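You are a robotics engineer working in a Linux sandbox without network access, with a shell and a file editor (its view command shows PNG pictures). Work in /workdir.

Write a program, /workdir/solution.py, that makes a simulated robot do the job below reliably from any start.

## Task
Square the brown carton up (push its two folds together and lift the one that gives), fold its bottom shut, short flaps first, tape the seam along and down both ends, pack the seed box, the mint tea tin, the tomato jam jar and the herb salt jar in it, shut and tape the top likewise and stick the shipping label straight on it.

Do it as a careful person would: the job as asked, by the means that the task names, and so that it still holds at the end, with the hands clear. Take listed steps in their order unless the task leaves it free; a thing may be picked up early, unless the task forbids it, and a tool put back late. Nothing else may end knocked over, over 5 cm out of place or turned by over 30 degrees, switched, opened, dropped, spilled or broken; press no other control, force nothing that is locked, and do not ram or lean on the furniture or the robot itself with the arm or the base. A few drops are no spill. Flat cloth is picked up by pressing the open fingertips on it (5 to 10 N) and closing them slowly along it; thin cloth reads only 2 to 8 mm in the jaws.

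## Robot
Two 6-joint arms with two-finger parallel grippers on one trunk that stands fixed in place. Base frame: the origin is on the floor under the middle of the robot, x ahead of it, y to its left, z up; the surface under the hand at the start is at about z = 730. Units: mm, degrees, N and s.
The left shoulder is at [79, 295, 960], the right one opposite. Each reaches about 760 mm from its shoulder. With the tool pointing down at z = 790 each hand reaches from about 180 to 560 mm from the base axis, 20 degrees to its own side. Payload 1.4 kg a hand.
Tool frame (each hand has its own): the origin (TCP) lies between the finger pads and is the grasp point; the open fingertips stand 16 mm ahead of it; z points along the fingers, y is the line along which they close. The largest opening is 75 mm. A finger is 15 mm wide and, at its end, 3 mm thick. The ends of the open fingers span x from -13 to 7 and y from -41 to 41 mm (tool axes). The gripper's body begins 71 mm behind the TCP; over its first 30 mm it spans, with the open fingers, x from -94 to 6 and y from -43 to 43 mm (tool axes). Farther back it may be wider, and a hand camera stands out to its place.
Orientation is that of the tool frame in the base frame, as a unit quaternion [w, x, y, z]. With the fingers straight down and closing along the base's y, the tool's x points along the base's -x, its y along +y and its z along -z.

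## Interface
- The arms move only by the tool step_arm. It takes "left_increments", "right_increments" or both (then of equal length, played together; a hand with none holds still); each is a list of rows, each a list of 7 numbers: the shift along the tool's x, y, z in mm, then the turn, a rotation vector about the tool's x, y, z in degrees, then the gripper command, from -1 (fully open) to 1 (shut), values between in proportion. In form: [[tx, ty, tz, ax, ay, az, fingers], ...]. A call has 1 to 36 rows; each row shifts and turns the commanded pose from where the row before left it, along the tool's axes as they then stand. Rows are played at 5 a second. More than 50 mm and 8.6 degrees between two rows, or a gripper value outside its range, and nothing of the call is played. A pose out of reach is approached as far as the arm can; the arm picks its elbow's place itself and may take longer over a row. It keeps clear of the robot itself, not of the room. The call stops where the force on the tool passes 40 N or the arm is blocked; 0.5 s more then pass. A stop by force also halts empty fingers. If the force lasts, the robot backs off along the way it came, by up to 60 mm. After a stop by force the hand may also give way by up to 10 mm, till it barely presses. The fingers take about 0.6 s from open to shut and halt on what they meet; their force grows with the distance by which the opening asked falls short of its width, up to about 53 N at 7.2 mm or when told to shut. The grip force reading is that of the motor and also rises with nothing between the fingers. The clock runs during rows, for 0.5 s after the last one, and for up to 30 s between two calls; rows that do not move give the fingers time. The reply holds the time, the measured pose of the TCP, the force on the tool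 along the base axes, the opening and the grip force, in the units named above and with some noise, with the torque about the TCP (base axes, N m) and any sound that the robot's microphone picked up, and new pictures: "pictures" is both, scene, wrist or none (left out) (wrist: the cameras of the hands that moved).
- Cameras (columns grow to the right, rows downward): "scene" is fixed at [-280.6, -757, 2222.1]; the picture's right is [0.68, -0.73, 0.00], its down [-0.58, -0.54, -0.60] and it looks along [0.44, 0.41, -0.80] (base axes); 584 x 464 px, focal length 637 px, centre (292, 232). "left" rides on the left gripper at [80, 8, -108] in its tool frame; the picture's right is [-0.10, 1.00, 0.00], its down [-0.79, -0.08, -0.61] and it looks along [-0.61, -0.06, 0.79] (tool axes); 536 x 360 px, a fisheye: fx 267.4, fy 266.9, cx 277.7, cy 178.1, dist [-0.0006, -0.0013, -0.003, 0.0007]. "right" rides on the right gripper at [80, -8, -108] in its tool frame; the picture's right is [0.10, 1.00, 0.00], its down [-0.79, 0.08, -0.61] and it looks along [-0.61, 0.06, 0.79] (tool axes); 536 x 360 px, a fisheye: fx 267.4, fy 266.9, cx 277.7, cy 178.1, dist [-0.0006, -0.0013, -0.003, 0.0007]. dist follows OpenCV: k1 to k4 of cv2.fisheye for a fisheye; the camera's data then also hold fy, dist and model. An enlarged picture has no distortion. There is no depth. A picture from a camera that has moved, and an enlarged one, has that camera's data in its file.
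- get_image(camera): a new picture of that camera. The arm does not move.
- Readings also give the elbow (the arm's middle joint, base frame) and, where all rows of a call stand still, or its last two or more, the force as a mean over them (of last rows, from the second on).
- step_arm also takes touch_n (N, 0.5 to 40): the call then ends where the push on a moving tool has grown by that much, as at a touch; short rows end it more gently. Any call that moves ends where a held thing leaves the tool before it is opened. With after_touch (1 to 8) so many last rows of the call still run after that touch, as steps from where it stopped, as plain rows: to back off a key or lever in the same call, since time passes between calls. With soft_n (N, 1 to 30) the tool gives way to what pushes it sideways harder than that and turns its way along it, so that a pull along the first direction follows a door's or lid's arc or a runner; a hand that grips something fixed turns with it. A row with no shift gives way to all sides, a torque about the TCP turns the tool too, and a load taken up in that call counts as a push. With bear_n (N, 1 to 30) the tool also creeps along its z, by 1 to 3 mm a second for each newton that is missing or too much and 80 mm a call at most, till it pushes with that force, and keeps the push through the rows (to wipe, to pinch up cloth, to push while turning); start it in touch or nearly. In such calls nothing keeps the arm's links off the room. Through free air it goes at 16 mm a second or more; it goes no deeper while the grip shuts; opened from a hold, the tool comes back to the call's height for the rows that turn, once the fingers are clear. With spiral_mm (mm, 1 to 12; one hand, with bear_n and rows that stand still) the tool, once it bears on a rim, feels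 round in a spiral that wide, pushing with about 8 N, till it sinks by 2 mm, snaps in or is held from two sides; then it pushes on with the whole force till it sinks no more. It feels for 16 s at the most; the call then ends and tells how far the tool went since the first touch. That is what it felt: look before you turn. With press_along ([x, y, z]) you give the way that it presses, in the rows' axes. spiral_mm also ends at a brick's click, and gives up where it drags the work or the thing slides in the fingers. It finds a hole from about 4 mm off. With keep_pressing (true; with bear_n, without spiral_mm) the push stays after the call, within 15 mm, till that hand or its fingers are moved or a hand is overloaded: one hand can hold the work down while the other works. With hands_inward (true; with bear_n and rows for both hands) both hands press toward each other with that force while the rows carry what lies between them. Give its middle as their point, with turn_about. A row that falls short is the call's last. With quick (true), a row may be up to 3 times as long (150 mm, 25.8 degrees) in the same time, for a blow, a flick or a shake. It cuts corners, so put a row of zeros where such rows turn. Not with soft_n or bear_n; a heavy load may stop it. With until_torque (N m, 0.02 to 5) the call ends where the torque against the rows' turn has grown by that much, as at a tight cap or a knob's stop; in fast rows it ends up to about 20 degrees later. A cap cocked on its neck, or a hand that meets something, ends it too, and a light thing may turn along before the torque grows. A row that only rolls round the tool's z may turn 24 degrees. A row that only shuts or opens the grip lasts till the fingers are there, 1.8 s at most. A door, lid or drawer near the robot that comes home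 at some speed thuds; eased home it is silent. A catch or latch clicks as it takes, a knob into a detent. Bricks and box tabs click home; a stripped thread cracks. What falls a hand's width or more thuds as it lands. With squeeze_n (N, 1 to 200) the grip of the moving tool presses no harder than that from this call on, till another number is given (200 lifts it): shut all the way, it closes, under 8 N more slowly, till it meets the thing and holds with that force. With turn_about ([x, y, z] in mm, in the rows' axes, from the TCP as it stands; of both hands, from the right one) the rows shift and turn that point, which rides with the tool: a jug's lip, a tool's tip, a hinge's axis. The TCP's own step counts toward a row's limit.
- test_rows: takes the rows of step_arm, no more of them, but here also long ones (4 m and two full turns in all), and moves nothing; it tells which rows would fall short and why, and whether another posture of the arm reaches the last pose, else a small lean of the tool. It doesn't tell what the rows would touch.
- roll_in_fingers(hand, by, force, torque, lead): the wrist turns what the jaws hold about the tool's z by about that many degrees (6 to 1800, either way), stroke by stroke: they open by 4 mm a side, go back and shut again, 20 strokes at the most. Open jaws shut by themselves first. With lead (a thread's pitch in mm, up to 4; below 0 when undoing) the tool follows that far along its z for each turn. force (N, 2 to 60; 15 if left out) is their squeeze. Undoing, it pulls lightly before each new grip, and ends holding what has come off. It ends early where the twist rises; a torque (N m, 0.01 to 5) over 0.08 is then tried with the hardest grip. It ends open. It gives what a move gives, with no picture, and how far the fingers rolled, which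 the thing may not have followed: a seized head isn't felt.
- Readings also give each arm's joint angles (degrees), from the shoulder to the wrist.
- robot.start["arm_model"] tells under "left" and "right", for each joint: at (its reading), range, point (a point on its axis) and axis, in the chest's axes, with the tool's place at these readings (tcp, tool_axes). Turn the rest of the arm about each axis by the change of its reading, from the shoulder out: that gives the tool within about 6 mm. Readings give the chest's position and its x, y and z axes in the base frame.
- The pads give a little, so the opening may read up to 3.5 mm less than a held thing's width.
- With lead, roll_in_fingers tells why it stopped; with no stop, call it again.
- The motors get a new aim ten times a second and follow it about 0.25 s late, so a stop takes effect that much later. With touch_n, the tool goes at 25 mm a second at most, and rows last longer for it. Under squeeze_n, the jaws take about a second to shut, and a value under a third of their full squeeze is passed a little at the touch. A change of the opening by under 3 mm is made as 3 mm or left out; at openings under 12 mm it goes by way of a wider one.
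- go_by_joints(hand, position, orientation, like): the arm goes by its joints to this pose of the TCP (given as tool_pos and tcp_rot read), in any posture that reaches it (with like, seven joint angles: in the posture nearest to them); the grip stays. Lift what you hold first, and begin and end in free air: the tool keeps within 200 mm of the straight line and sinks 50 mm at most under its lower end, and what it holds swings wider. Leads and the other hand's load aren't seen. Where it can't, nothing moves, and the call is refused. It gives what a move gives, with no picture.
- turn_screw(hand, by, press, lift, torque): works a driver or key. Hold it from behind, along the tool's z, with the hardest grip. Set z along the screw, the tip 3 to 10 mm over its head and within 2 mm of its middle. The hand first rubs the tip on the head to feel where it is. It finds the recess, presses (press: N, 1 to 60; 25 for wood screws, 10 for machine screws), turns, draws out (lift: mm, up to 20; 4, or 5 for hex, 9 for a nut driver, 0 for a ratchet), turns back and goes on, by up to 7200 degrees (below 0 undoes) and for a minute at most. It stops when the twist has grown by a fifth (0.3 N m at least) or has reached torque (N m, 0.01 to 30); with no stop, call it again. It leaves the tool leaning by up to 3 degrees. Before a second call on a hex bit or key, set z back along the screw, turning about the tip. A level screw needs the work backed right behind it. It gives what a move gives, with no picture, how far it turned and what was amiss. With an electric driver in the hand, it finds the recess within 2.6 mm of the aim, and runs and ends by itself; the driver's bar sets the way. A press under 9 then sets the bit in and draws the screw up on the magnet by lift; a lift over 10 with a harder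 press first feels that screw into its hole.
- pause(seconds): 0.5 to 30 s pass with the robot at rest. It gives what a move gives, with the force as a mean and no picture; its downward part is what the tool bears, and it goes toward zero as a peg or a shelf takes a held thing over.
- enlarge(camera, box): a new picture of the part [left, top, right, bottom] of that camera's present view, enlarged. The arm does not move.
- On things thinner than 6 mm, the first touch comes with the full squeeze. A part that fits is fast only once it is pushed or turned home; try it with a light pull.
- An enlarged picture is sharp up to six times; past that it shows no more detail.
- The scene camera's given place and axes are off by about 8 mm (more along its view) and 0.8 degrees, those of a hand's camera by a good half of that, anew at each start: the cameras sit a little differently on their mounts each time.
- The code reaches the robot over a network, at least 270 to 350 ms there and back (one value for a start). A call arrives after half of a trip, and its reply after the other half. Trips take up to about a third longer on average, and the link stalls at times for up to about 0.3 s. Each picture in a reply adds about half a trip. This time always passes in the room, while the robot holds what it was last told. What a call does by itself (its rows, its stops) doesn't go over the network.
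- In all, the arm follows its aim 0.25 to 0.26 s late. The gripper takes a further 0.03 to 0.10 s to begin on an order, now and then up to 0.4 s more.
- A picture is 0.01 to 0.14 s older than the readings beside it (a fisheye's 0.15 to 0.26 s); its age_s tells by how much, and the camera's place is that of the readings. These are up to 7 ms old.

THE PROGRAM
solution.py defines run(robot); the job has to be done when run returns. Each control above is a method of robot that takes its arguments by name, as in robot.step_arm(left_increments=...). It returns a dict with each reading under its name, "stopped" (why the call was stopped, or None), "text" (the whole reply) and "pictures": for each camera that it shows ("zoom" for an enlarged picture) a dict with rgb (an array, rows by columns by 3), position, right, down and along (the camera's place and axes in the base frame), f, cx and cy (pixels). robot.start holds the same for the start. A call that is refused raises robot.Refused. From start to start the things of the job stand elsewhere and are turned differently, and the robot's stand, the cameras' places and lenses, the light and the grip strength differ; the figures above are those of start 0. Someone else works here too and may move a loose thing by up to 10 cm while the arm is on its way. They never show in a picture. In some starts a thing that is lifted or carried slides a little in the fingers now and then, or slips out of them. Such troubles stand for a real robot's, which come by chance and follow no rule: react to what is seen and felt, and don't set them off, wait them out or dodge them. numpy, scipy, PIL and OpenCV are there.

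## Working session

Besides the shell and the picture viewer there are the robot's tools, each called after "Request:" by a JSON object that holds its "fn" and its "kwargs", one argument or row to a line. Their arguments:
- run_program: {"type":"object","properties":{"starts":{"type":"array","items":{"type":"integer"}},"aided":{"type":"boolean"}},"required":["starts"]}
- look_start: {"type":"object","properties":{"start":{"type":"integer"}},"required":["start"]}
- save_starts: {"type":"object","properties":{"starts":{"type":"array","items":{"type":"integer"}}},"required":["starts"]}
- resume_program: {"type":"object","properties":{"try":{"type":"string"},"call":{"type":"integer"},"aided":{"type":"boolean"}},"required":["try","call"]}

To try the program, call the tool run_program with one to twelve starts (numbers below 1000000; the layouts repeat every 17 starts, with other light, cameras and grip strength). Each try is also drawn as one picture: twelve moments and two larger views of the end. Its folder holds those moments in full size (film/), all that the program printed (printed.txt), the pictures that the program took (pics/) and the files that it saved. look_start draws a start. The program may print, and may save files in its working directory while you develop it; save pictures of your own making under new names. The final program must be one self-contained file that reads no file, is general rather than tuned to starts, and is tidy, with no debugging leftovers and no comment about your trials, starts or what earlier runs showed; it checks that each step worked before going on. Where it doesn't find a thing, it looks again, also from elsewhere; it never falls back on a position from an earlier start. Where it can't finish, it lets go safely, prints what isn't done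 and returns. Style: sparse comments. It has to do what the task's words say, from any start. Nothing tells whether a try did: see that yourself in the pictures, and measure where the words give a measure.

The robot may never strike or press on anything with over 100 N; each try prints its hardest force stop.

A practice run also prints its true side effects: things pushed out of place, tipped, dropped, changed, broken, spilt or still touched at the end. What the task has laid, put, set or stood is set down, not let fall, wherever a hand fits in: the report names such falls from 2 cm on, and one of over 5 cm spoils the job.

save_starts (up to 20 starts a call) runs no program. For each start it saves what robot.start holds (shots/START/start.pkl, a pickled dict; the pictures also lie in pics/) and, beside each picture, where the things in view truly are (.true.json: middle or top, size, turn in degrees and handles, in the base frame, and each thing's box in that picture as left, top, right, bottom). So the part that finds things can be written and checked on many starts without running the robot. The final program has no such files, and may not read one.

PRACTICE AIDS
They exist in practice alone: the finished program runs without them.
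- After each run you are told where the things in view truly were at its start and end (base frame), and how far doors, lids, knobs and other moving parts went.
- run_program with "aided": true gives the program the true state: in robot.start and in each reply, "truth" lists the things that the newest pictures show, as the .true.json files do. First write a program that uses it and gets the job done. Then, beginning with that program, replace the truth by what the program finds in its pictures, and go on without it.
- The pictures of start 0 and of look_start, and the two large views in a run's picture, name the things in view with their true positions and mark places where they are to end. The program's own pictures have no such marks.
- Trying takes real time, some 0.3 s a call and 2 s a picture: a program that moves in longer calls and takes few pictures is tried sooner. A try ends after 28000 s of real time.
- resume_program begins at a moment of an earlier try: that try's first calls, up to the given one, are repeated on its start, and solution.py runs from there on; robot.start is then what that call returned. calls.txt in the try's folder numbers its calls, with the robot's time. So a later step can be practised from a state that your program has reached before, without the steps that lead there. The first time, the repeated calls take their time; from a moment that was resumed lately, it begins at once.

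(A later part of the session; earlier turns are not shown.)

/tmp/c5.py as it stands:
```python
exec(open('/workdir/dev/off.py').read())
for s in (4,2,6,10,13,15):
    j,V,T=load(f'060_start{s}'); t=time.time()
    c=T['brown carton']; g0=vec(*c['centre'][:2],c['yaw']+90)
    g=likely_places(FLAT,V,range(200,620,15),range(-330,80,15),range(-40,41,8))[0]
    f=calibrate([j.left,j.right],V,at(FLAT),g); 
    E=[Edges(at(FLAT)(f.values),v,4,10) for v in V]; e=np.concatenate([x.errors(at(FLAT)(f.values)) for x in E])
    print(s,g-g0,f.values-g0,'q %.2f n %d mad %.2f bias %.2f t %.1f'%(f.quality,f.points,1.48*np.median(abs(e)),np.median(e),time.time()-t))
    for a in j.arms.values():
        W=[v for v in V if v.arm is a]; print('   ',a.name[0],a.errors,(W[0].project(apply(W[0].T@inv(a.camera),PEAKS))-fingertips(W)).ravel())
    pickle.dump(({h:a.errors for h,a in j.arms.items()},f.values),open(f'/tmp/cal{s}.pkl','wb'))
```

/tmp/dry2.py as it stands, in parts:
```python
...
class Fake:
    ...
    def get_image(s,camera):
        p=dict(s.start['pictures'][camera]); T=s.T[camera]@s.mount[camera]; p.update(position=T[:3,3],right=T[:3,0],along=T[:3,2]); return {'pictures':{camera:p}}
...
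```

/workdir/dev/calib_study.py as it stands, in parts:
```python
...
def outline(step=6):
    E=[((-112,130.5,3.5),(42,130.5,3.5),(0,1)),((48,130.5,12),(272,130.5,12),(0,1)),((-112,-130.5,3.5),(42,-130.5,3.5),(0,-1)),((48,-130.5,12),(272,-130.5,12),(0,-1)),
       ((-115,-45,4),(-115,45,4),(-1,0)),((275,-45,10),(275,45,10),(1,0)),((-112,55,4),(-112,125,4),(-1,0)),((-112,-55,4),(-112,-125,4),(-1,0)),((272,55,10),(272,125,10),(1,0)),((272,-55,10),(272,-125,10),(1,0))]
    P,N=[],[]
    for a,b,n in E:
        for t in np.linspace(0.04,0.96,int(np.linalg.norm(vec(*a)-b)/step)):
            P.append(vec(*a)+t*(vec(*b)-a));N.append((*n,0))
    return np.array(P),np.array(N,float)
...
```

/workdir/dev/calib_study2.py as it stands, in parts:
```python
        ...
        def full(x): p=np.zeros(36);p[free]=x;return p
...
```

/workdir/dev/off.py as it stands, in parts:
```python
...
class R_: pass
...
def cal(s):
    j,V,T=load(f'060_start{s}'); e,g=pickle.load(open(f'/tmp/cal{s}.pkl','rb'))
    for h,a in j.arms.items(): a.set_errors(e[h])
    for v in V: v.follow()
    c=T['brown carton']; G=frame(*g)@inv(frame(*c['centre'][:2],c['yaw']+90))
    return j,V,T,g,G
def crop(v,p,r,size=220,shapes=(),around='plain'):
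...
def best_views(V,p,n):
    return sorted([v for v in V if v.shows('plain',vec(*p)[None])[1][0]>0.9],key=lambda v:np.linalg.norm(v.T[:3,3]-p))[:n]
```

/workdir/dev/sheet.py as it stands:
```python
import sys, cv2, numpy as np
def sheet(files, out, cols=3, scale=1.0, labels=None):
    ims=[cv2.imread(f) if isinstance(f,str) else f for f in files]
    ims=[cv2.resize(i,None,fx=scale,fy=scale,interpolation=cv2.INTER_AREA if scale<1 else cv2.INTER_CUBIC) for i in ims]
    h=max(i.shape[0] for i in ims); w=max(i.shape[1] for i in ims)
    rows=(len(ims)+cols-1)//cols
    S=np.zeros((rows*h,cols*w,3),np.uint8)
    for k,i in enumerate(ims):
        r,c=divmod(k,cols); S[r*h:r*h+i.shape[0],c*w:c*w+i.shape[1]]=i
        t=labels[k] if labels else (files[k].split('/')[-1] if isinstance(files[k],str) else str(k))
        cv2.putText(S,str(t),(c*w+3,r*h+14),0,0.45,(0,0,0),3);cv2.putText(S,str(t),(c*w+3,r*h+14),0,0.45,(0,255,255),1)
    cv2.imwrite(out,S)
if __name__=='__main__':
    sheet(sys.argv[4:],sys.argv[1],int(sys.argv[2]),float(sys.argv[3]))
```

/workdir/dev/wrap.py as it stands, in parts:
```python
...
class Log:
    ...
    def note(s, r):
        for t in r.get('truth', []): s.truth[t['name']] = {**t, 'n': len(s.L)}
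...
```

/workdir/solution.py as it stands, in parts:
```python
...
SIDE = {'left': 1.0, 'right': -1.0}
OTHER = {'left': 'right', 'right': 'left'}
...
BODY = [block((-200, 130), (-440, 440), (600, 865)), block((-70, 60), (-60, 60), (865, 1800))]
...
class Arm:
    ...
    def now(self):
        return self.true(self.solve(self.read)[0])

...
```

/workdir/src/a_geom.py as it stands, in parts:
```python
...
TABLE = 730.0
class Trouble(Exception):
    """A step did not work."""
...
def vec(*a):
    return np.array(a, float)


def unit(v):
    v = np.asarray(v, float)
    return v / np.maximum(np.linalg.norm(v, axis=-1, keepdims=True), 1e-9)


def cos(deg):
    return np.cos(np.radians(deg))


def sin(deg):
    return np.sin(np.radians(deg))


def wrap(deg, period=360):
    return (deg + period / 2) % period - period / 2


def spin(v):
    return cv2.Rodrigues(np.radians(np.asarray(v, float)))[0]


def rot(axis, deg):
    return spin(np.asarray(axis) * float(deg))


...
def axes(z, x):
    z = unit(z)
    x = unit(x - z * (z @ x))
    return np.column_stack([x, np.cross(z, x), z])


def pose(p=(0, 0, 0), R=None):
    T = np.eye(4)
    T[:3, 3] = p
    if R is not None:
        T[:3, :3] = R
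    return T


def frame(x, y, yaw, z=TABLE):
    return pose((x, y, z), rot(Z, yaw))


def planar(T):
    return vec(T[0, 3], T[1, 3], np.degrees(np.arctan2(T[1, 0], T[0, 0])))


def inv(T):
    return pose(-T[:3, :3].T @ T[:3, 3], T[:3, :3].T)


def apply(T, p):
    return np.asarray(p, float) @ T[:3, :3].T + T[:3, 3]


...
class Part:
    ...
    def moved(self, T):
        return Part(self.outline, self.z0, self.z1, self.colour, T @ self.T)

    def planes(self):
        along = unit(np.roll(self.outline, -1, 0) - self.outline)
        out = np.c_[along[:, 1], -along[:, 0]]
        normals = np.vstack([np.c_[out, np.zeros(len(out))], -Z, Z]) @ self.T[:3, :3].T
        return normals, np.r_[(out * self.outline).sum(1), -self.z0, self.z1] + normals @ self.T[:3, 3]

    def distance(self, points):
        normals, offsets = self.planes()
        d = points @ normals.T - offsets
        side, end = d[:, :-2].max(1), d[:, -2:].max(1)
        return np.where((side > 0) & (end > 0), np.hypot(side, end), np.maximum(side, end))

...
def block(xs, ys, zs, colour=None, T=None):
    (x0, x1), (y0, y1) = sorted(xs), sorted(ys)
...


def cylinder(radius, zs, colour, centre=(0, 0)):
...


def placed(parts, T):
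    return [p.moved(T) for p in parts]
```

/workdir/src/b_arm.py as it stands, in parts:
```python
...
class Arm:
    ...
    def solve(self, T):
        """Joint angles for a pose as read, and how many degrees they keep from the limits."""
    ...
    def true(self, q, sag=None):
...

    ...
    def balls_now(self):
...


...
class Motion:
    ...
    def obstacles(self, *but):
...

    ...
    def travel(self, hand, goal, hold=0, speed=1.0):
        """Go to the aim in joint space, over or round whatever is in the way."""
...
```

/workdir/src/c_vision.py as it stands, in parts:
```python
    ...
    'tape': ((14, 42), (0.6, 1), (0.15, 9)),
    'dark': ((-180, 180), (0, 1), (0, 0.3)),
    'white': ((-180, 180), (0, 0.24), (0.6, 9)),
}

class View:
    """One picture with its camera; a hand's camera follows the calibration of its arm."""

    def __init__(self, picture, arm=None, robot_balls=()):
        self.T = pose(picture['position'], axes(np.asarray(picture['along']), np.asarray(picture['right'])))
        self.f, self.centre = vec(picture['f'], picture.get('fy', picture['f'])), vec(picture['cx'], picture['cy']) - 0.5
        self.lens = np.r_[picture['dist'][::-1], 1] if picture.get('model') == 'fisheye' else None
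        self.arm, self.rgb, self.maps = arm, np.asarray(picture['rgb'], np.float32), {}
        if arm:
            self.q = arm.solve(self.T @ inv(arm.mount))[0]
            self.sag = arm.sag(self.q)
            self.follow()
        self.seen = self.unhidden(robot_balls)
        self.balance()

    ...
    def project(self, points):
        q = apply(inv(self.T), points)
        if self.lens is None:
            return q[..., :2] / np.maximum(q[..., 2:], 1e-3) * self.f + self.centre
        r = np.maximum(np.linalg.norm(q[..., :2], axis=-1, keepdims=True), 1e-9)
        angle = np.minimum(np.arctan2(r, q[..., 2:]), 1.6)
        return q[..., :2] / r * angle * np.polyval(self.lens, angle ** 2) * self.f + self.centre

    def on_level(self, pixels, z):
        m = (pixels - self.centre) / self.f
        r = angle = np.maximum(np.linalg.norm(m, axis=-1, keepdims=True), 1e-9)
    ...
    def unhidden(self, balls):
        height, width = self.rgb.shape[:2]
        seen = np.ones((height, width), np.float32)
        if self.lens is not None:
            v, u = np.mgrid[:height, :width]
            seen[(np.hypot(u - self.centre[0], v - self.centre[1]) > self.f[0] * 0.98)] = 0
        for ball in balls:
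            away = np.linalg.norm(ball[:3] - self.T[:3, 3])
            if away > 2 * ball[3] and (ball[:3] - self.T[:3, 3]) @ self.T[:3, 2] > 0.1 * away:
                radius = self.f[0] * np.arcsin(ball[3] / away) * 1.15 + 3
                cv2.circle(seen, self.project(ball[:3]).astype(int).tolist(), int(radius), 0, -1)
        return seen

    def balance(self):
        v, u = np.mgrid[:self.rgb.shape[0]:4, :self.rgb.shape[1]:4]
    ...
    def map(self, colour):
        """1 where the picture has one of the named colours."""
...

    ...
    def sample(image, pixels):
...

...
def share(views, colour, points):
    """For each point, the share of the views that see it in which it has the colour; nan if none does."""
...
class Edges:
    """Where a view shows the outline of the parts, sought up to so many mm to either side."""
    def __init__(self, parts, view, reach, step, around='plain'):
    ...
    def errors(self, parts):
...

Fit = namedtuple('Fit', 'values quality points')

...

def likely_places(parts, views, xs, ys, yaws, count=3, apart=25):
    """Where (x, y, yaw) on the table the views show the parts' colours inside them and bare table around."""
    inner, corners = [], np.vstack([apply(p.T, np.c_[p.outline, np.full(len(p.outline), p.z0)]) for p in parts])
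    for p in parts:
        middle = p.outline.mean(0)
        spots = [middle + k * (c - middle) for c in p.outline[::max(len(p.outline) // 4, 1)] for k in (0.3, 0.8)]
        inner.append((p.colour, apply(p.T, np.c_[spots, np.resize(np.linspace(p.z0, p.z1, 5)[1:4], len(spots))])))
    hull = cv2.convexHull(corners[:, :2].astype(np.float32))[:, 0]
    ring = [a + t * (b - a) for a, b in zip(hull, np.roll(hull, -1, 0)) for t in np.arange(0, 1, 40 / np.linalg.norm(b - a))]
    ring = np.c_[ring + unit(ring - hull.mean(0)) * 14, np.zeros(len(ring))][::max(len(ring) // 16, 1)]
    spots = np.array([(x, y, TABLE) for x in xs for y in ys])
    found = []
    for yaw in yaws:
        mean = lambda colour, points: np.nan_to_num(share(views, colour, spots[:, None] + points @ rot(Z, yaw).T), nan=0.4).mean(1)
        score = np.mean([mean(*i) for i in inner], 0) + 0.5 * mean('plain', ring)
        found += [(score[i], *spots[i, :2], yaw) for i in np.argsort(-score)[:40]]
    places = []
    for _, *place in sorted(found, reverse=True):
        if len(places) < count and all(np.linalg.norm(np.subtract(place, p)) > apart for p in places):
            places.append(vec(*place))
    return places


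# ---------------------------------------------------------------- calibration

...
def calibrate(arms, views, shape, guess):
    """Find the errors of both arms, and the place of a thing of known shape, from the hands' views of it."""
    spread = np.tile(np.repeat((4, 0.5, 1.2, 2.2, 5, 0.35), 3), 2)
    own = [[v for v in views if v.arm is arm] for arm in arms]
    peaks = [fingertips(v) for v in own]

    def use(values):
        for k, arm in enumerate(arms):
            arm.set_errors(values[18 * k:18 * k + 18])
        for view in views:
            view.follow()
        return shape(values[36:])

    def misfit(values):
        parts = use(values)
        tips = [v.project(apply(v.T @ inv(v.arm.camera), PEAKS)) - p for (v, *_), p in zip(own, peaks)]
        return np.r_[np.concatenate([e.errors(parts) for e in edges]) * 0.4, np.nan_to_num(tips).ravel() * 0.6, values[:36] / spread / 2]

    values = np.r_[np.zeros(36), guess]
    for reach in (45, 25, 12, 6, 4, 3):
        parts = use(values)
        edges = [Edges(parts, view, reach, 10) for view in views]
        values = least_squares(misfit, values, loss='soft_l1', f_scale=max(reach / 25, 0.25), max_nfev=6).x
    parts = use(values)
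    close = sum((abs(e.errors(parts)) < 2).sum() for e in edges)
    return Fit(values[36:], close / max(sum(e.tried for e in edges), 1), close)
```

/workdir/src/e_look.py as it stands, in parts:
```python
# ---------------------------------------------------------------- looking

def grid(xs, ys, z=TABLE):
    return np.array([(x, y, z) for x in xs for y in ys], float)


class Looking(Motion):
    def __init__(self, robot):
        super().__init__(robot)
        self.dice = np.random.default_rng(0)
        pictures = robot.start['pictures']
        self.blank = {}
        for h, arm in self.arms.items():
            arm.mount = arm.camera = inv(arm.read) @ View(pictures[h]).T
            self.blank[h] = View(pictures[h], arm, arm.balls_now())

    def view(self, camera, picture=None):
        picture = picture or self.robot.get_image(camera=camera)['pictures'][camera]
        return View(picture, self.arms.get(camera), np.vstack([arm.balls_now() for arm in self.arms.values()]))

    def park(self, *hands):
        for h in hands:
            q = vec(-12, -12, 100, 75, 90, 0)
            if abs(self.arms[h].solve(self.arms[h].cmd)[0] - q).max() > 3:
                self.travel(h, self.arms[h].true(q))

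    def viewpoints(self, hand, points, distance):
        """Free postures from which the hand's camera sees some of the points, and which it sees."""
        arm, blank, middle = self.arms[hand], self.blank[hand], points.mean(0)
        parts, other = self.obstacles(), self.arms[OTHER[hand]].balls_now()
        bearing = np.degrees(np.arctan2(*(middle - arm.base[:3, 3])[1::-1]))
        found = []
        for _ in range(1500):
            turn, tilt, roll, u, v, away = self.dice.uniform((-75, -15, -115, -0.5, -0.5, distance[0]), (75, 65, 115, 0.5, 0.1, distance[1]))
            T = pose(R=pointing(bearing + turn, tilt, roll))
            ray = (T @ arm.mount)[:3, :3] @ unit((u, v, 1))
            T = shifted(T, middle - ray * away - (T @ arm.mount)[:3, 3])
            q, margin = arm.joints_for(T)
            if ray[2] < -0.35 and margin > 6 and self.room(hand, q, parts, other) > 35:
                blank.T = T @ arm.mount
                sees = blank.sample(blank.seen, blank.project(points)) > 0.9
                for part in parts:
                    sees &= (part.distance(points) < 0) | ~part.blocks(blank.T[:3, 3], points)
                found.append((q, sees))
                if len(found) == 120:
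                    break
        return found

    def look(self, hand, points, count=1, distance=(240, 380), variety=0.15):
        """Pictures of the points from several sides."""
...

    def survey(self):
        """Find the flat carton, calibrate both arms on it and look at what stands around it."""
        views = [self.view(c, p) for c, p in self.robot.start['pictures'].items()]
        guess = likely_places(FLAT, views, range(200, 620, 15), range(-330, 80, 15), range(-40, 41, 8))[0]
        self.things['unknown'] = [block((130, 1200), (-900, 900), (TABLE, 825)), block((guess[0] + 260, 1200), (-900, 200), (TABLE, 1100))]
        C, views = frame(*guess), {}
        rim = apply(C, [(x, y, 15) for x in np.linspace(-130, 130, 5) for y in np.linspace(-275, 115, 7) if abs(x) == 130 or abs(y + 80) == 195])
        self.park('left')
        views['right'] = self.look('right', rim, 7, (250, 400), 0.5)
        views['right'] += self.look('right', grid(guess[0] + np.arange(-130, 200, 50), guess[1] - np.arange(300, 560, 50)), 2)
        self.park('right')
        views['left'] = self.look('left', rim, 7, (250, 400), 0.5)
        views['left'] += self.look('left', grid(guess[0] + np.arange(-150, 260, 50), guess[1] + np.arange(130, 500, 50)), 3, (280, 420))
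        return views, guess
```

View /workdir/dev/v/a.png

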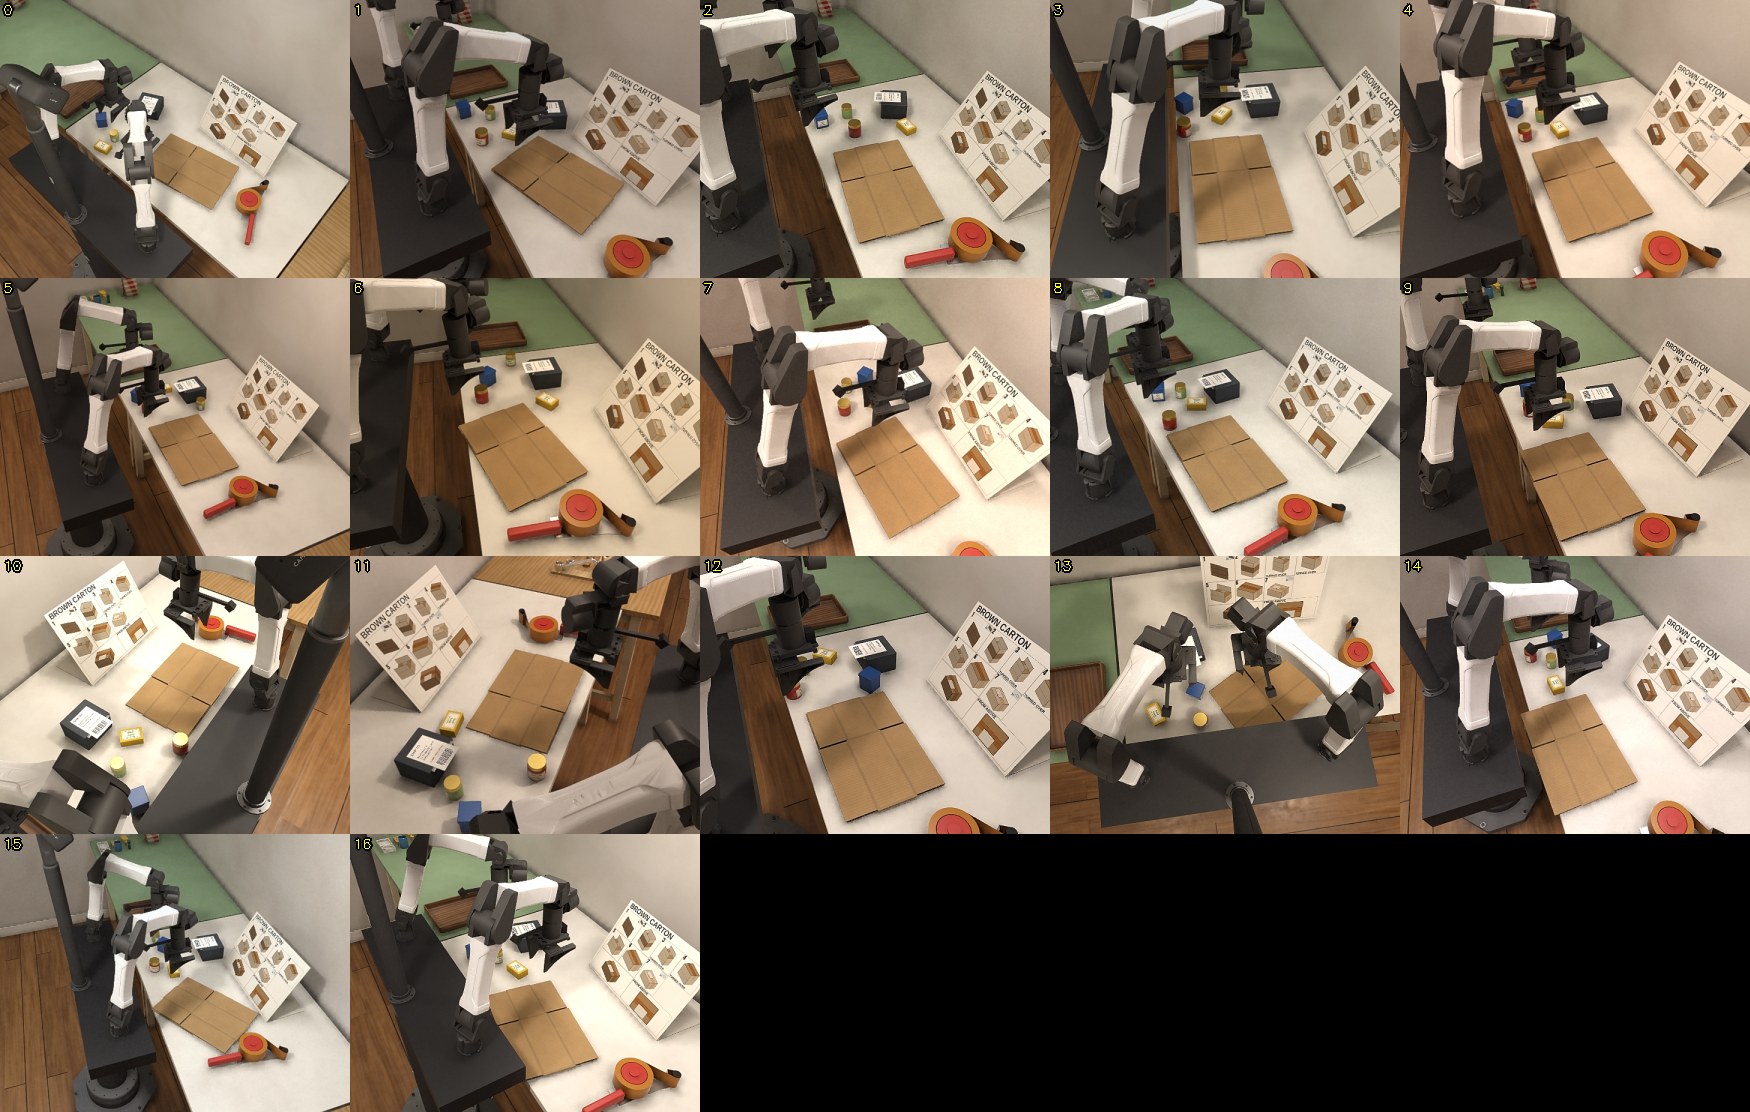

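```bash
cd /workdir
python3 - <<'E'
p='src/c_vision.py'; s=open(p).read()
s=s.replace("""    'dark': ((-180, 180), (0, 1), (0, 0.3)),
    'white': ((-180, 180), (0, 0.24), (0.6, 9)),
""","""    'dark': ((-180, 180), (0, 0.6), (0, 0.48)),
    'white': ((-180, 180), (0, 0.24), (0.62, 9)),
""")
s=s.replace("""    def __init__(self, picture, arm=None, robot_balls=()):
        self.T = pose(picture['position'], axes(np.asarray(picture['along']), np.asarray(picture['right'])))
""","""    def __init__(self, picture, arm=None, robot_balls=(), correction=pose()):
        self.T = correction @ pose(picture['position'], axes(np.asarray(picture['along']), np.asarray(picture['right'])))
""")
s=s.replace("""        return seen

    def balance""","""        if self.lens is None:
            for part in BODY:
                corners = part.corners()
                corners[:, 2] = corners[:, 2].clip(800, self.T[2, 3] - 300)
                cv2.fillConvexPoly(seen, cv2.convexHull(self.project(corners).clip(-2e4, 2e4).astype(np.int32)), 0)
        return seen

    def balance""")
i=s.index("Fit = namedtuple"); k=s.index("def likely_places")
s=s[:i]+'''Fit = namedtuple('Fit', 'values quality points doubt')


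def fit(shape, guess, views, slack, reach=(25, 12, 5), step=10, around='plain', start=None):
    """Lay the outline of shape(values) on the views; quality is the share of it that they confirm."""
    guess, slack = np.array(guess, float), np.array(slack, float)
    values = guess if start is None else np.array(start, float)
    for r in reach:
        edges = [Edges(shape(values), v, r, step, around) for v in views]

        def misfit(v):
            parts = shape(v)
            return np.concatenate([e.errors(parts) / np.hypot(1, e.scale) for e in edges] + [(v - guess) / slack])

        result = least_squares(misfit, values, loss='cauchy', f_scale=max(r / 4, 1), max_nfev=10, x_scale=slack)
        values = result.x
    close = sum((abs(e.errors(shape(values))) < 1 + 2.5 * e.scale).sum() for e in edges)
    doubt = np.sqrt(np.diag(np.linalg.inv(result.jac.T @ result.jac / 9 + np.diag(slack ** -2))))
    return Fit(values, close / max(sum(e.tried for e in edges), 1), close, doubt)


'''+s[k:]
s=s.replace("""    inner, corners = [], np.vstack([apply(p.T, np.c_[p.outline, np.full(len(p.outline), p.z0)]) for p in parts])
""","""    inner, corners = [], corners_of(parts)
""")
s=s.replace("return Fit(values[36:], close / max(sum(e.tried for e in edges), 1), close)","return Fit(values[36:], close / max(sum(e.tried for e in edges), 1), close, None)")
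s=s.replace("""max_nfev=6).x
    parts = use(values)""","""max_nfev=8, x_scale='jac').x
    parts = use(values)""")
open(p,'w').write(s)
p='src/a_geom.py'; s=open(p).read()
s=s.replace("""    def planes(self):
""","""    def corners(self):
        return apply(self.T, [(x, y, z) for z in (self.z0, self.z1) for x, y in self.outline])

    def planes(self):
""")
s=s.replace("""    return [p.moved(T) for p in parts]
""","""    return [p.moved(T) for p in parts]


def corners_of(parts):
    return np.vstack([p.corners() for p in parts])


def grid(xs, ys, zs=(TABLE,)):
    return np.array(list(itertools.product(xs, ys, zs)), float)
""")
open(p,'w').write(s)
E
cat > src/d_shapes.py <<'E'
# ---------------------------------------------------------------- the things

CARD, FLAP = 3.5, 80.0
WIDE, LONG, HIGH = 80.0, 115.0, 50.5  # half of the carton's inner sizes
OPEN, SHUT = (0, 0, 0, 0), (90, 90, 90, 90)


def carton(square=90, upper=OPEN, lower=OPEN):
    """The carton about its middle, open along z. Its flaps (front, left, back, right) are folded in by the angles."""
    across, parts = WIDE * vec(sin(square), -cos(square), 0), []
    sides = ((-across, 180), (LONG * Y, square), (across, 0), (-LONG * Y, 180 + square))
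    for k, (middle, facing) in enumerate(sides):
        S, half, height = pose(middle, rot(Z, facing)), (LONG, WIDE)[k % 2], HIGH - CARD * (k % 2)
        parts.append(block((0, CARD), (-half, half), (-height, height), 'card', S))
        for s, angle in ((1, upper[k]), (-1, lower[k])):
            parts.append(block((0, CARD), (3 - half, half - 3), (0, s * FLAP), 'card', S @ pose(s * height * Z, rot(Y, -s * angle))))
    return parts


def lying(square):
    """The carton on its front wall, about the middle of that wall, with its bottom towards the robot."""
    return placed(carton(square), pose((0, -WIDE * cos(square), CARD + WIDE * sin(square)), rot(Y, -90)))


def at(parts):
    """The shape of parts that stand on the table at (x, y, yaw)."""
    return lambda v: placed(parts, frame(*v[:3]))


def jar(radius, height, colour):
    return [cylinder(radius - 1, (0, height - 12), colour), cylinder(radius, (height - 12, height), 'gold')]


def resting(parts, R):
    """The parts turned by R and set on the table about their middle."""
    corners = corners_of(parts) @ R.T
    low, high = corners.min(0), corners.max(0)
    return placed(parts, pose(-vec(*(low + high)[:2] / 2, low[2]), R))


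FLAT = lying(2)
SEED, TIN, JAM, SALT = 'seed box', 'mint tea tin', 'tomato jam jar', 'herb salt jar'
ITEMS = {
    SEED: [block((-24, 24), (-37.5, 37.5), (0, 30), 'yellow')],
    SALT: jar(23, 58, 'green'),
    JAM: jar(26, 62, 'red'),
    TIN: [block((-26, 26), (-26, 26), (0, 52), 'blue'), block((-27, 27), (-27, 27), (52, 64), 'blue')],
}

# The tape gun on its side, x from the handle to the roller.
GUN = [block((-153, -34), (-28, -6), (11, 45), 'red'), cylinder(53, (5, 53), 'tape', (35, 9)), cylinder(12, (4, 54), 'dark', (141.5, -49))]
ROLLER = vec(141.5, -49, 29)

# The label on its feeder, x pointing away from the edge that stands free.
LABEL = [block((-57, 57), (-38, 38), (74.7, 75), 'white')]
FEEDER = [block((-33, 85), (-55, 55), (0, 74), 'dark')]


E
cat > /tmp/p2.py <<'E'
exec(open('/workdir/dev/off.py').read())
I=[]
for s in (4,2,6,10,13,15):
    j,V,T,g,G=cal(s)
    t=T['shipping label']; g0=planar(G@frame(*t['centre'][:2],t['yaw']+90))
    W=[v for v in V if np.linalg.norm(v.T[:3,3]-t['centre'])<600]
    f=fit(at(LABEL),g0,W,(20,20,10),(10,5,3),6,'dark')
    print(s,f.values-g0,'q %.2f n %d'%(f.quality,f.points),f.doubt)
    sh=lambda v:placed(placed([block((-59,59),(-55,55),(0,74),'dark')],np.diag([v[2]/59,v[3]/55,1,1])),frame(*f.values)@pose((v[0],v[1],0)))
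    for ax in(0,1):
      for sg in(1,-1):
        def sh(v):
            d=np.zeros(3); d[ax]=v[0]; return placed(FEEDER,frame(*f.values)@pose(d))
        parts=sh([0]); r=[]
        for v in W:
            e=Edges(parts,v,10,5); er=e.errors(parts)/e.scale; m=abs(e.local[:,ax]-[[85,-33],[55,-55]][ax][sg<0])<.1; m&=(abs(e.local[:,1-ax]-[0,26][ax])<50); r+=list(er[m])
        print('  ',ax,sg,len(r),np.median(r).round(1) if r else '',end='')
    print()
    p=apply(G,t['centre']); I+=[crop(v,p,110,300,[at(LABEL)(f.values)],'dark') for v in (best_views(V,p,2)*2)[:1]]+[crop(v,p,110,300,[at(FEEDER)(f.values)]) for v in (best_views(V,p,2)*2)[1:2]]
sheet(I,'/workdir/dev/v/a.png',4,1)
E
python3 /tmp/c5.py | grep -v '^  '; python3 /tmp/p2.py
```

```text
4 [0. 2. 0.] [-1.6 -0.4 -0.7] q 0.95 n 1610 mad 0.53 bias -0.06 t 7.7
2 [  1. -22.  -2.] [ 0.8 13.3  2. ] q 0.95 n 1799 mad 0.53 bias -0.05 t 8.3
6 [-13.   2.   0.] [ 4.1 -5.4 -0. ] q 0.87 n 1656 mad 0.64 bias -0.06 t 8.6
10 [-10. -18.   0.] [0.  6.7 1.4] q 0.94 n 1811 mad 0.63 bias -0.08 t 8.1
13 [20.  0. -5.] [-1.1  5.9  0.2] q 0.76 n 1269 mad 0.52 bias -0.03 t 7.5
15 [-2.  8. -1.] [-1.2  5.1  0.8] q 0.90 n 1752 mad 0.56 bias -0.03 t 6.9
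4 [-1.8 -3.2  0.2] q 0.85 n 286 [0.8 0.6 1. ]
   0 1 116 2.6   0 -1 108 7.6   1 1 63 -1.2   1 -1 158 -1.8
2 [-2.2 -1.8 -1.1] q 0.72 n 188 [2.2 1.5 2.3]
   0 1 96 2.0   0 -1 33 6.9   1 1 28 2.0   1 -1 113 -1.8
6 [-1.9 -2.2  1.5] q 0.62 n 221 [1.8 1.1 1.8]
   0 1 89 3.8   0 -1 117 3.8   1 1 66 -0.7   1 -1 125 -2.5
10 [ 0.2 -1.7  0.1] q 0.77 n 249 [1.7 0.6 1.1]
   0 1 105 2.4   0 -1 102 4.5   1 1 60 -3.5   1 -1 216 -3.0
13 [-2.1 -1.8  0.4] q 0.83 n 378 [0.9 0.5 0.8]
   0 1 98 1.5   0 -1 121 6.1   1 1 120 -1.5   1 -1 152 -3.7
15 [-2.5 -0.6  0.4] q 0.78 n 167 [1.6 1.2 2. ]
   0 1 65 0.8   0 -1 90 1.0   1 1 60 -2.4   1 -1 94 -2.0
```

View /workdir/dev/v/a.png

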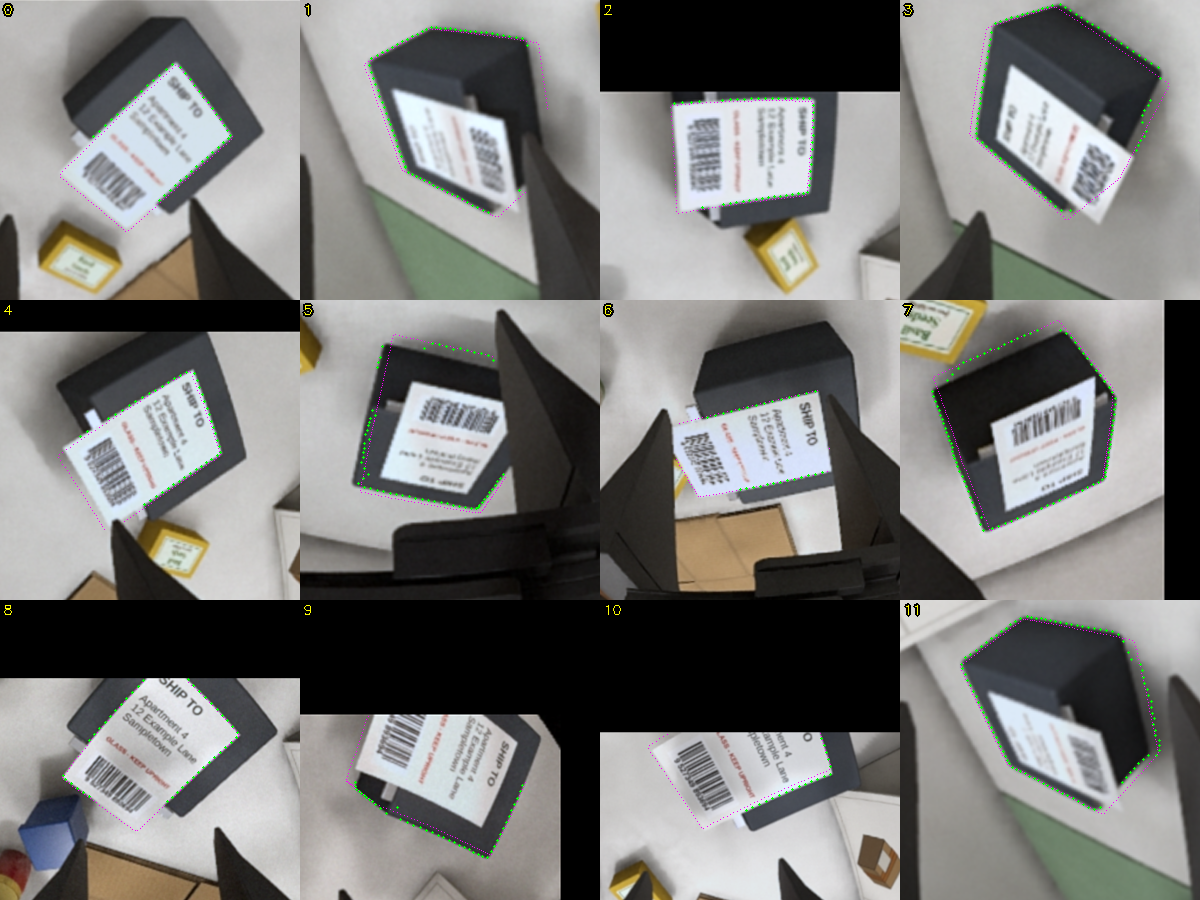

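```bash
cd /workdir; python3 - <<'E'
p='src/d_shapes.py'; s=open(p).read()
s=s.replace("FEEDER = [block((-33, 85), (-55, 55), (0, 74), 'dark')]","FEEDER = [block((-26, 83), (-58, 58), (0, 74), 'dark')]")
s=s.replace('''

# The tape gun on its side''','''
UPRIGHT = np.eye(3)
FALLEN = {SEED: [rot(Y, 90), rot(X, 90)], TIN: [rot(X, 90)], SALT: [rot(X, 90), rot(X, 180)], JAM: [rot(X, 90), rot(X, 180)]}

# The tape gun on its side''')
open(p,'w').write(s)
p='src/c_vision.py'; s=open(p).read()
i=s.index("def likely_places"); k=s.index("# ---------------------------------------------------------------- calibration")
s=s[:i]+'''def filled(parts, views, spots, yaw):
    """How well the views show each part's colour inside it, with the parts set at the spots."""
    shares = []
    for p in parts:
        middle = p.outline.mean(0)
        inner = [middle + k * (c - middle) for c in p.outline[::max(len(p.outline) // 4, 1)] for k in (0.45, 0.8)]
        inner = apply(pose(R=rot(Z, yaw)) @ p.T, np.c_[inner, np.resize(np.linspace(p.z0, p.z1, 5)[1:4], len(inner))])
        shares.append(np.nan_to_num(share(views, p.colour, spots[:, None] + inner), nan=0.3).mean(1))
    return np.mean(np.sqrt(shares), 0) ** 2


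def likely_places(parts, views, spots, yaws, count=3, apart=25):
    """Where (x, y, yaw) on the table the views show the parts' colours inside them and bare table around."""
    hull = cv2.convexHull(corners_of(parts)[:, :2].astype(np.float32))[:, 0]
    ring = [a + t * (b - a) for a, b in zip(hull, np.roll(hull, -1, 0)) for t in np.arange(0, 1, 40 / np.linalg.norm(b - a))]
    ring = np.c_[ring + unit(ring - hull.mean(0)) * 14, np.zeros(len(ring))][::max(len(ring) // 16, 1)]
    found, places = [], []
    for yaw in yaws:
        score = filled(parts, views, spots, yaw)
        top = np.argsort(-score)[:max(len(spots) // 5, 40)]
        bare = np.nan_to_num(share(views, 'plain', spots[top, None] + ring @ rot(Z, yaw).T), nan=0.4).mean(1)
        found += [(s, *spot[:2], yaw) for s, spot in zip(score[top] * (1 + bare), spots[top])]
    for _, *place in sorted(found, reverse=True):
        if all(np.linalg.norm(np.subtract(place, p)) > apart for p in places):
            places.append(vec(*place))
            if len(places) == count:
                break
    return places


'''+s[k:]
open(p,'w').write(s)
p='src/e_look.py'; s=open(p).read()
vp=s[s.index("    def viewpoints"):s.index("    def survey")]
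s='''# ---------------------------------------------------------------- looking

# A thing's shape as it rests, its place (x, y, yaw) and how sure that is.
Seen = namedtuple('Seen', 'parts place score')
NOTHING = Seen(None, None, 0)


def around(place, radius, step=12):
    offsets = np.arange(-radius, radius + 1, step)
    return grid(place[0] + offsets, place[1] + offsets)


def examine(parts, place, views, slack=(20, 20, 25)):
    """Fit a loose thing near the place."""
    middle = vec(*place[:2], TABLE + 30)
    views = [v for v in views if v.arm is None or np.linalg.norm(v.T[:3, 3] - middle) < 600]
    if not views:
        return NOTHING
    found = fit(at(parts), place, views, slack, (18, 8, 4), 6)
    colours = filled(parts, views, vec(*found.values[:2], TABLE)[None], found.values[2])[0]
    return Seen(parts, found.values, np.sqrt(found.quality * colours) * min(found.points / 25, 1))


def find_label(views, spots):
    best = NOTHING
    body = placed(FEEDER, pose((-28, 0, 0)))
    for place in likely_places(body, views, spots, range(-45, 45, 15)):
        place = fit(at(body), place, views, (20, 20, 20), (18, 8), 8).values
        for turn in (0, 90, 180, 270):
            found = fit(at(LABEL), planar(frame(*place) @ pose(R=rot(Z, turn)) @ pose((-28, 0, 0))), views, (12, 12, 10), (14, 6, 3), 6, 'dark')
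            best = max(best, Seen(LABEL + FEEDER, found.values, found.quality * min(found.points / 40, 1)), key=lambda s: s.score)
    return best


class Looking(Motion):
    def __init__(self, robot):
        super().__init__(robot)
        self.dice, self.known, self.blank = np.random.default_rng(0), {}, {}
        self.correction, self.edge = pose(), 130
        pictures = robot.start['pictures']
        for h, arm in self.arms.items():
            arm.mount = arm.camera = inv(arm.read) @ View(pictures[h]).T
            self.blank[h] = View(pictures[h], arm, arm.balls_now())
        self.scene = View(pictures['scene'])

    def view(self, camera, picture=None):
        picture = picture or self.robot.get_image(camera=camera)['pictures'][camera]
        return View(picture, self.arms.get(camera), np.vstack([arm.balls_now() for arm in self.arms.values()]), self.correction if camera == 'scene' else pose())

    def overview(self, points):
        """The scene camera's view of the points, enlarged."""
        size = vec(*self.scene.rgb.shape[1::-1])
        pixels = self.scene.project(points).clip(0, size)
        half = size * np.clip((np.ptp(pixels, axis=0) / size).max() / 2 + 0.05, 0.12, 0.5)
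        middle = ((pixels.min(0) + pixels.max(0)) / 2).clip(half, size - half)
        if half[0] > 0.42 * size[0]:
            return self.view('scene')
        return self.view('scene', self.robot.enlarge(camera='scene', box=np.r_[middle - half, middle + half].astype(int).tolist())['pictures']['zoom'])

    def glance(self, points, hands=SIDE):
        """Pictures of the points from where the cameras are now."""
        views = [self.overview(points)]
        for h in hands:
            blank = self.blank[h]
            blank.T = self.arms[h].now() @ self.arms[h].camera
            if blank.sample(blank.seen, blank.project(points)).mean() > 0.2:
                views.append(self.view(h))
        return views

    def park(self, *hands, clear_of=None):
        """Take the hands back, if possible out of the scene camera's sight of the given points."""
        for h in hands:
            arm = self.arms[h]
            here = arm.solve(arm.cmd)[0]

            def cost(q):
                if clear_of is None:
                    return abs(q[0] + 12)
                balls, rays = arm.balls(q), unit(clear_of - self.scene.T[:3, 3])
                miss = np.linalg.norm(np.cross(balls[:, None, :3] - self.scene.T[:3, 3], rays), axis=2) - balls[:, 3:]
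                return (miss.min(0) < 15).mean() + abs(q[0] + 12) / 700

            q = min((vec(turn, -12, 100, 75, 90, 0) for turn in (-12, -35, -60, -85, -110)), key=cost)
            if abs(here - q).max() > 3:
                self.travel(h, arm.true(q), hold=2 * (clear_of is not None))

'''+vp+'''    def note(self, name, seen):
        self.known[name], self.things[name] = seen, at(seen.parts)(seen.place)
        return frame(*seen.place)

    def vacant(self, spots, name, room=10):
        """Those of the spots that lie on the table and are not taken by another thing."""
        free = spots[:, 0] > self.edge
        for part in self.obstacles(name, 'beyond'):
            free &= part.distance(spots + 8 * Z) > room
        return spots[free]

    def search(self, name, views, spots, fallen=False):
        spots = self.vacant(spots, name)
        if name == 'label':
            return find_label(views, spots)
        if name == 'gun':
            shapes = [(GUN, range(0, 360, 15))]
        else:
            shapes = [(ITEMS[name], {SEED: range(0, 180, 20), TIN: range(0, 90, 22)}.get(name, [0]))]
            shapes += [(resting(ITEMS[name], R), range(0, 360, 20)) for R in FALLEN[name] if fallen]
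        found = [examine(parts, place, views) for parts, yaws in shapes for place in likely_places(parts, views, spots, yaws)]
        return max(found, key=lambda seen: seen.score, default=NOTHING)

    def whole_table(self):
        return grid(np.arange(self.edge + 15, self.edge + 480, 14), np.arange(-760, 480, 14))

    def seek(self, name, views=(), fallen=False):
        """Find a thing anywhere on the table, with more pictures if need be."""
        views, strips = list(views), [('left', 330), ('left', 60), ('right', -200), ('right', -520)]
        expected = self.known[name].place[1] if name in self.known else -520 if name == 'gun' else 200
        strips = sorted(strips, key=lambda s: abs(s[1] - expected))
        best = self.search(name, views, self.whole_table(), fallen) if views else NOTHING
        for hand, y in strips:
            if best.score > 0.42:
                break
            self.park(OTHER[hand])
            views += self.look(hand, grid(self.edge + np.arange(40, 440, 60), y + np.arange(-150, 151, 60)), 2, (280, 420))
            best = self.search(name, views, self.whole_table(), fallen)
        if best.score < 0.3:
            raise Trouble(f'the {name} is nowhere to be seen')
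        return self.note(name, best)

    def survey(self):
        """Find the flat carton, calibrate the arms and the scene camera on it and find what stands around it."""
        first = [self.view(c, p) for c, p in self.robot.start['pictures'].items()]
        spots = grid(range(200, 620, 15), range(-360, 100, 15))
        for _ in range(3):
            guess = likely_places(FLAT, first, spots, range(-48, 49, 8))[0]
            self.things = {'all': [block((130, 1200), (-900, 900), (TABLE, 825)), block((guess[0] + 230, 1200), (-900, 200), (TABLE, 1100))]}
            rim = apply(frame(*guess), [p for p in grid(np.linspace(-130, 130, 5), np.linspace(-275, 115, 7), [15]) if max(abs(p[0]) / 130, abs(p[1] + 80) / 195) == 1])
            views = []
            for hand, ys, count in (('right', -np.arange(300, 560, 50), 1), ('left', np.arange(130, 500, 50), 2)):
                self.park(OTHER[hand], clear_of=rim)
                views += self.look(hand, rim, 6, (250, 400), 0.5)
                views += self.look(hand, grid(guess[0] + np.arange(-150, 220, 50), guess[1] + ys), count, (280, 420))
            self.park('left', clear_of=rim)
            first = [self.view('scene')]
            flat = calibrate([self.left, self.right], views, at(FLAT), likely_places(FLAT, views, spots, range(-48, 49, 8))[0])
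            if flat.quality > 0.55:
                return self.take_stock(flat.values, views, first[0])
        raise Trouble('the flat carton is nowhere to be seen')

    def take_stock(self, place, views, scene):
        self.things = {}
        C = self.note('carton', Seen(FLAT, place, 1))
        xs = np.arange(100, 450, 5)
        strip = grid(xs, range(-500, 300, 20))
        bare = np.where(np.min([p.distance(strip) for p in self.things['carton']], 0) > 25, share(views, 'plain', strip), np.nan)
        bare = np.ma.masked_invalid(bare.reshape(len(xs), -1)).mean(1).filled(0)
        self.edge = max(xs[np.cumsum(0.45 - bare).argmax()] + 3, 130)
        self.things['beyond'] = [block((self.edge + 460, 1500), (-700, 0), (TABLE, 1050)), block((self.edge + 540, 1500), (-1000, 1000), (TABLE, 1500))]
        for name in ('gun', 'label', *ITEMS):
            self.seek(name, views)
        parts = [p for name in ('carton', 'gun', *ITEMS) for p in self.things[name]]
        moved = lambda v: C @ pose(v[:3], spin(v[3:])) @ inv(C)
        error = fit(lambda v: placed(parts, moved(v)), np.zeros(6), [scene], (15, 15, 12, 0.8, 0.8, 2), (45, 20, 10, 5), 6)
        self.correction = inv(moved(error.values))
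        self.scene.T = self.correction @ self.scene.T
        return error


'''
open(p,'w').write(s)
E
cat > /tmp/p4.py <<'E'
exec(open('/workdir/dev/off.py').read())
for s in map(int,sys.argv[1:]):
    j,V,T,g,G=cal(s); t=time.time()
    j.look=lambda *a,**k:(print('LOOK'),[])[1]; j.park=lambda *a,**k:0
    r=R_(); r.start=j.robot.start; j0=Looking(r); sc=j0.view('scene',r.start['pictures']['scene'])
    e=j.take_stock(g,V,sc); print(s,'edge',j.edge,'scene',e.values,'%.2f'%e.quality,e.points,'t %.0f'%(time.time()-t))
    for n,k in j.known.items():
        tn={'gun':'red tape gun','label':'shipping label','carton':'brown carton'}.get(n,n); t=T[tn]
        d=k.place-planar(G@frame(*t['centre'][:2],t['yaw']+90*(n!='gun'))); d[2]=wrap(d[2],{SEED:180,TIN:90,JAM:1e-3,SALT:1e-3}.get(n,360))
        print('  ',n[:5],d,'%.2f'%k.score,end='')
    print()
E
sed -i 's/likely_places(FLAT,V,range(200,620,15),range(-330,80,15),/likely_places(FLAT,V,grid(range(200,620,15),range(-330,80,15)),/' /tmp/c5.py
python3 /tmp/p4.py 4 2 6 > /tmp/o1 & python3 /tmp/p4.py 10 13 15; wait; cat /tmp/o1
```

```text
10 edge 188 scene [-15.2  12.6  -5.    0.8   0.3  -1.6] 0.75 337 t 12
   carto [0. 0. 0.] 1.00   gun [0.6 2.  0.5] 0.54   label [ 0.5 -1.7  0.1] 0.73   seed  [-0.4 -1.2  0.1] 0.75   herb  [-1.6 -2.5 -0. ] 0.82   tomat [ 0.6 -1.3 -0. ] 0.45   mint  [-0.1  0.3  0.7] 0.72
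LOOK
LOOK
LOOK
LOOK
LOOK
LOOK
LOOK
LOOKTraceback (most recent call last):
  File "/tmp/p4.py", line 6, in <module>
    e=j.take_stock(g,V,sc); print(s,'edge',j.edge,'scene',e.values,'%.2f'%e.quality,e.points,'t %.0f'%(time.time()-t))
  File "<string>", line 945, in take_stock
  File "<string>", line 912, in seek
Trouble: the label is nowhere to be seen
Traceback (most recent call last):
  File "/tmp/p4.py", line 6, in <module>
    e=j.take_stock(g,V,sc); print(s,'edge',j.edge,'scene',e.values,'%.2f'%e.quality,e.points,'t %.0f'%(time.time()-t))
  File "<string>", line 945, in take_stock
  File "<string>", line 912, in seek
Trouble: the label is nowhere to be seen
```

```bash
cd /workdir; python3 - <<'E'
p='src/e_look.py'; s=open(p).read()
i=s.index("def find_label"); k=s.index("class Looking")
s=s[:i]+'''def find_label(views, spots):
    best = NOTHING
    top = [block((-20, 55), (-36, 36), (74, 75), 'white')] + [block(*sides, (74, 75), 'dark') for sides in (((-20, 80), (42, 54)), ((-20, 80), (-54, -42)), ((62, 80), (-50, 50)))]
    for place in likely_places(top, views, spots, range(-90, 91, 15), 5, 15):
        near = [v for v in views if v.arm is None or np.linalg.norm(v.T[:2, 3] - place[:2]) < 550] or views
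        found = fit(at(LABEL), place, near, (15, 15, 12), (18, 8, 3), 6, 'dark')
        best = max(best, Seen(LABEL + FEEDER, found.values, found.quality * min(found.points / 40, 1)), key=lambda s: s.score)
    return best


'''+s[k:]
open(p,'w').write(s)
E
python3 /tmp/p4.py 4 2 6 > /tmp/o1 2>&1 & python3 /tmp/p4.py 10 13 15; wait; cat /tmp/o1
```

```text
10 edge 188 scene [-15.2  12.6  -5.    0.8   0.3  -1.6] 0.75 337 t 13
   carto [0. 0. 0.] 1.00   gun [0.6 2.  0.5] 0.54   label [ 0.3 -1.7  0.1] 0.76   seed  [-0.4 -1.2  0.1] 0.75   herb  [-1.6 -2.5 -0. ] 0.82   tomat [ 0.6 -1.3 -0. ] 0.45   mint  [-0.1  0.3  0.7] 0.72
13 edge 158 scene [-17.5  -1.2  13.4  -0.7  -0.7  -1.1] 0.71 290 t 14
   carto [0. 0. 0.] 1.00   gun [1.7 3.6 0.8] 0.54   label [-2.1 -1.8  0.4] 0.83   seed  [-2.6 -3.  -0.1] 0.69   herb  [-2.4 -1.1 -0. ] 0.97   tomat [-0.6 -2.8  0. ] 0.68   mint  [-0.4 -3.  -1.3] 0.69
LOOK
LOOK
LOOK
LOOK
4 edge 233 scene [-6.4 -3.3  1.7 -0.5 -0.4  1.2] 0.82 436 t 17
   carto [0. 0. 0.] 1.00   gun [2.5 2.9 0.6] 0.51   label [-1.8 -3.2  0.2] 0.85   seed  [ 0.4 -1.7 -0.1] 0.74   herb  [ 0.4 -3.2  0. ] 0.78   tomat [ 1.6 -0.2  0. ] 0.73   mint  [-1.6 -1.6 -1.4] 0.76
2 edge 328 scene [  0.1 -13.   -7.3  -0.1  -0.2  -1.9] 0.84 512 t 12
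   carto [0. 0. 0.] 1.00   gun [ 1.4  2.3 -0.8] 0.52   label [-2.1 -2.  -0.8] 0.72   seed  [-0.8 -1.   0.4] 0.76   herb  [ 0.1 -1.7  0. ] 0.83   tomat [-0.3 -2.  -0. ] 0.69   mint  [ 1.8 -2.4 -0.8] 0.76
LOOK
LOOK
LOOK
LOOK
Traceback (most recent call last):
  File "/tmp/p4.py", line 6, in <module>
    e=j.take_stock(g,V,sc); print(s,'edge',j.edge,'scene',e.values,'%.2f'%e.quality,e.points,'t %.0f'%(time.time()-t))
  File "<string>", line 944, in take_stock
  File "<string>", line 911, in seek
Trouble: the label is nowhere to be seenTraceback (most recent call last):
  File "/tmp/p4.py", line 6, in <module>
    e=j.take_stock(g,V,sc); print(s,'edge',j.edge,'scene',e.values,'%.2f'%e.quality,e.points,'t %.0f'%(time.time()-t))
  File "<string>", line 944, in take_stock
  File "<string>", line 911, in seek
Trouble: the herb salt jar is nowhere to be seen
```

```bash
cd /workdir; cat > /tmp/p5.py <<'E'
exec(open('/workdir/dev/off.py').read())
j,V,T,g,G=cal(15); t=T['shipping label']; g0=planar(G@frame(*t['centre'][:2],t['yaw']+90)); print(g0)
top = [block((-20, 55), (-36, 36), (74, 75), 'white')] + [block(*sides, (74, 75), 'dark') for sides in (((-20, 80), (42, 54)), ((-20, 80), (-54, -42)), ((62, 80), (-50, 50)))]
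j.edge=240
P=likely_places(top,V,j.whole_table(),range(-90,91,15),5,15); print(P)
for p in P+[g0]: print([filled([q],V,vec(*p[:2],730)[None],p[2]).round(2) for q in top])
I=[crop(v,vec(*g0[:2],805),110,200) for v in best_views(V,vec(*g0[:2],805),12)]
j,V,T,g,G=cal(6); p=apply(G,T['herb salt jar']['centre']); print(examine(ITEMS[SALT],vec(*p[:2],0),V)[1:])
I+=[crop(v,p,70,200,[at(ITEMS[SALT])(vec(*p[:2],0))]) for v in best_views(V,p,6)]
sheet(I,'/workdir/dev/v/a.png',6,1)
E
python3 /tmp/p5.py
```

```text
[576.6 169.6  -4.2]
[array([577., 164.,   0.]), array([255., 248.,  90.]), array([577., 178., -15.]), array([591., 178., -90.]), array([255., 234.,  75.])]
[array([1.], dtype=float32), array([0.6], dtype=float32), array([1.], dtype=float32), array([0.8], dtype=float32)]
[array([0.5], dtype=float32), array([1.], dtype=float32), array([0.7], dtype=float32), array([1.], dtype=float32)]
[array([0.9], dtype=float32), array([0.6], dtype=float32), array([0.6], dtype=float32), array([0.7], dtype=float32)]
[array([0.9], dtype=float32), array([0.7], dtype=float32), array([0.3], dtype=float32), array([0.9], dtype=float32)]
[array([0.5], dtype=float32), array([0.9], dtype=float32), array([0.6], dtype=float32), array([0.9], dtype=float32)]
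[array([1.], dtype=float32), array([0.8], dtype=float32), array([0.9], dtype=float32), array([0.8], dtype=float32)]
(array([574.2, 323.7,  33.3]), np.float64(0.5877007341236278))
```

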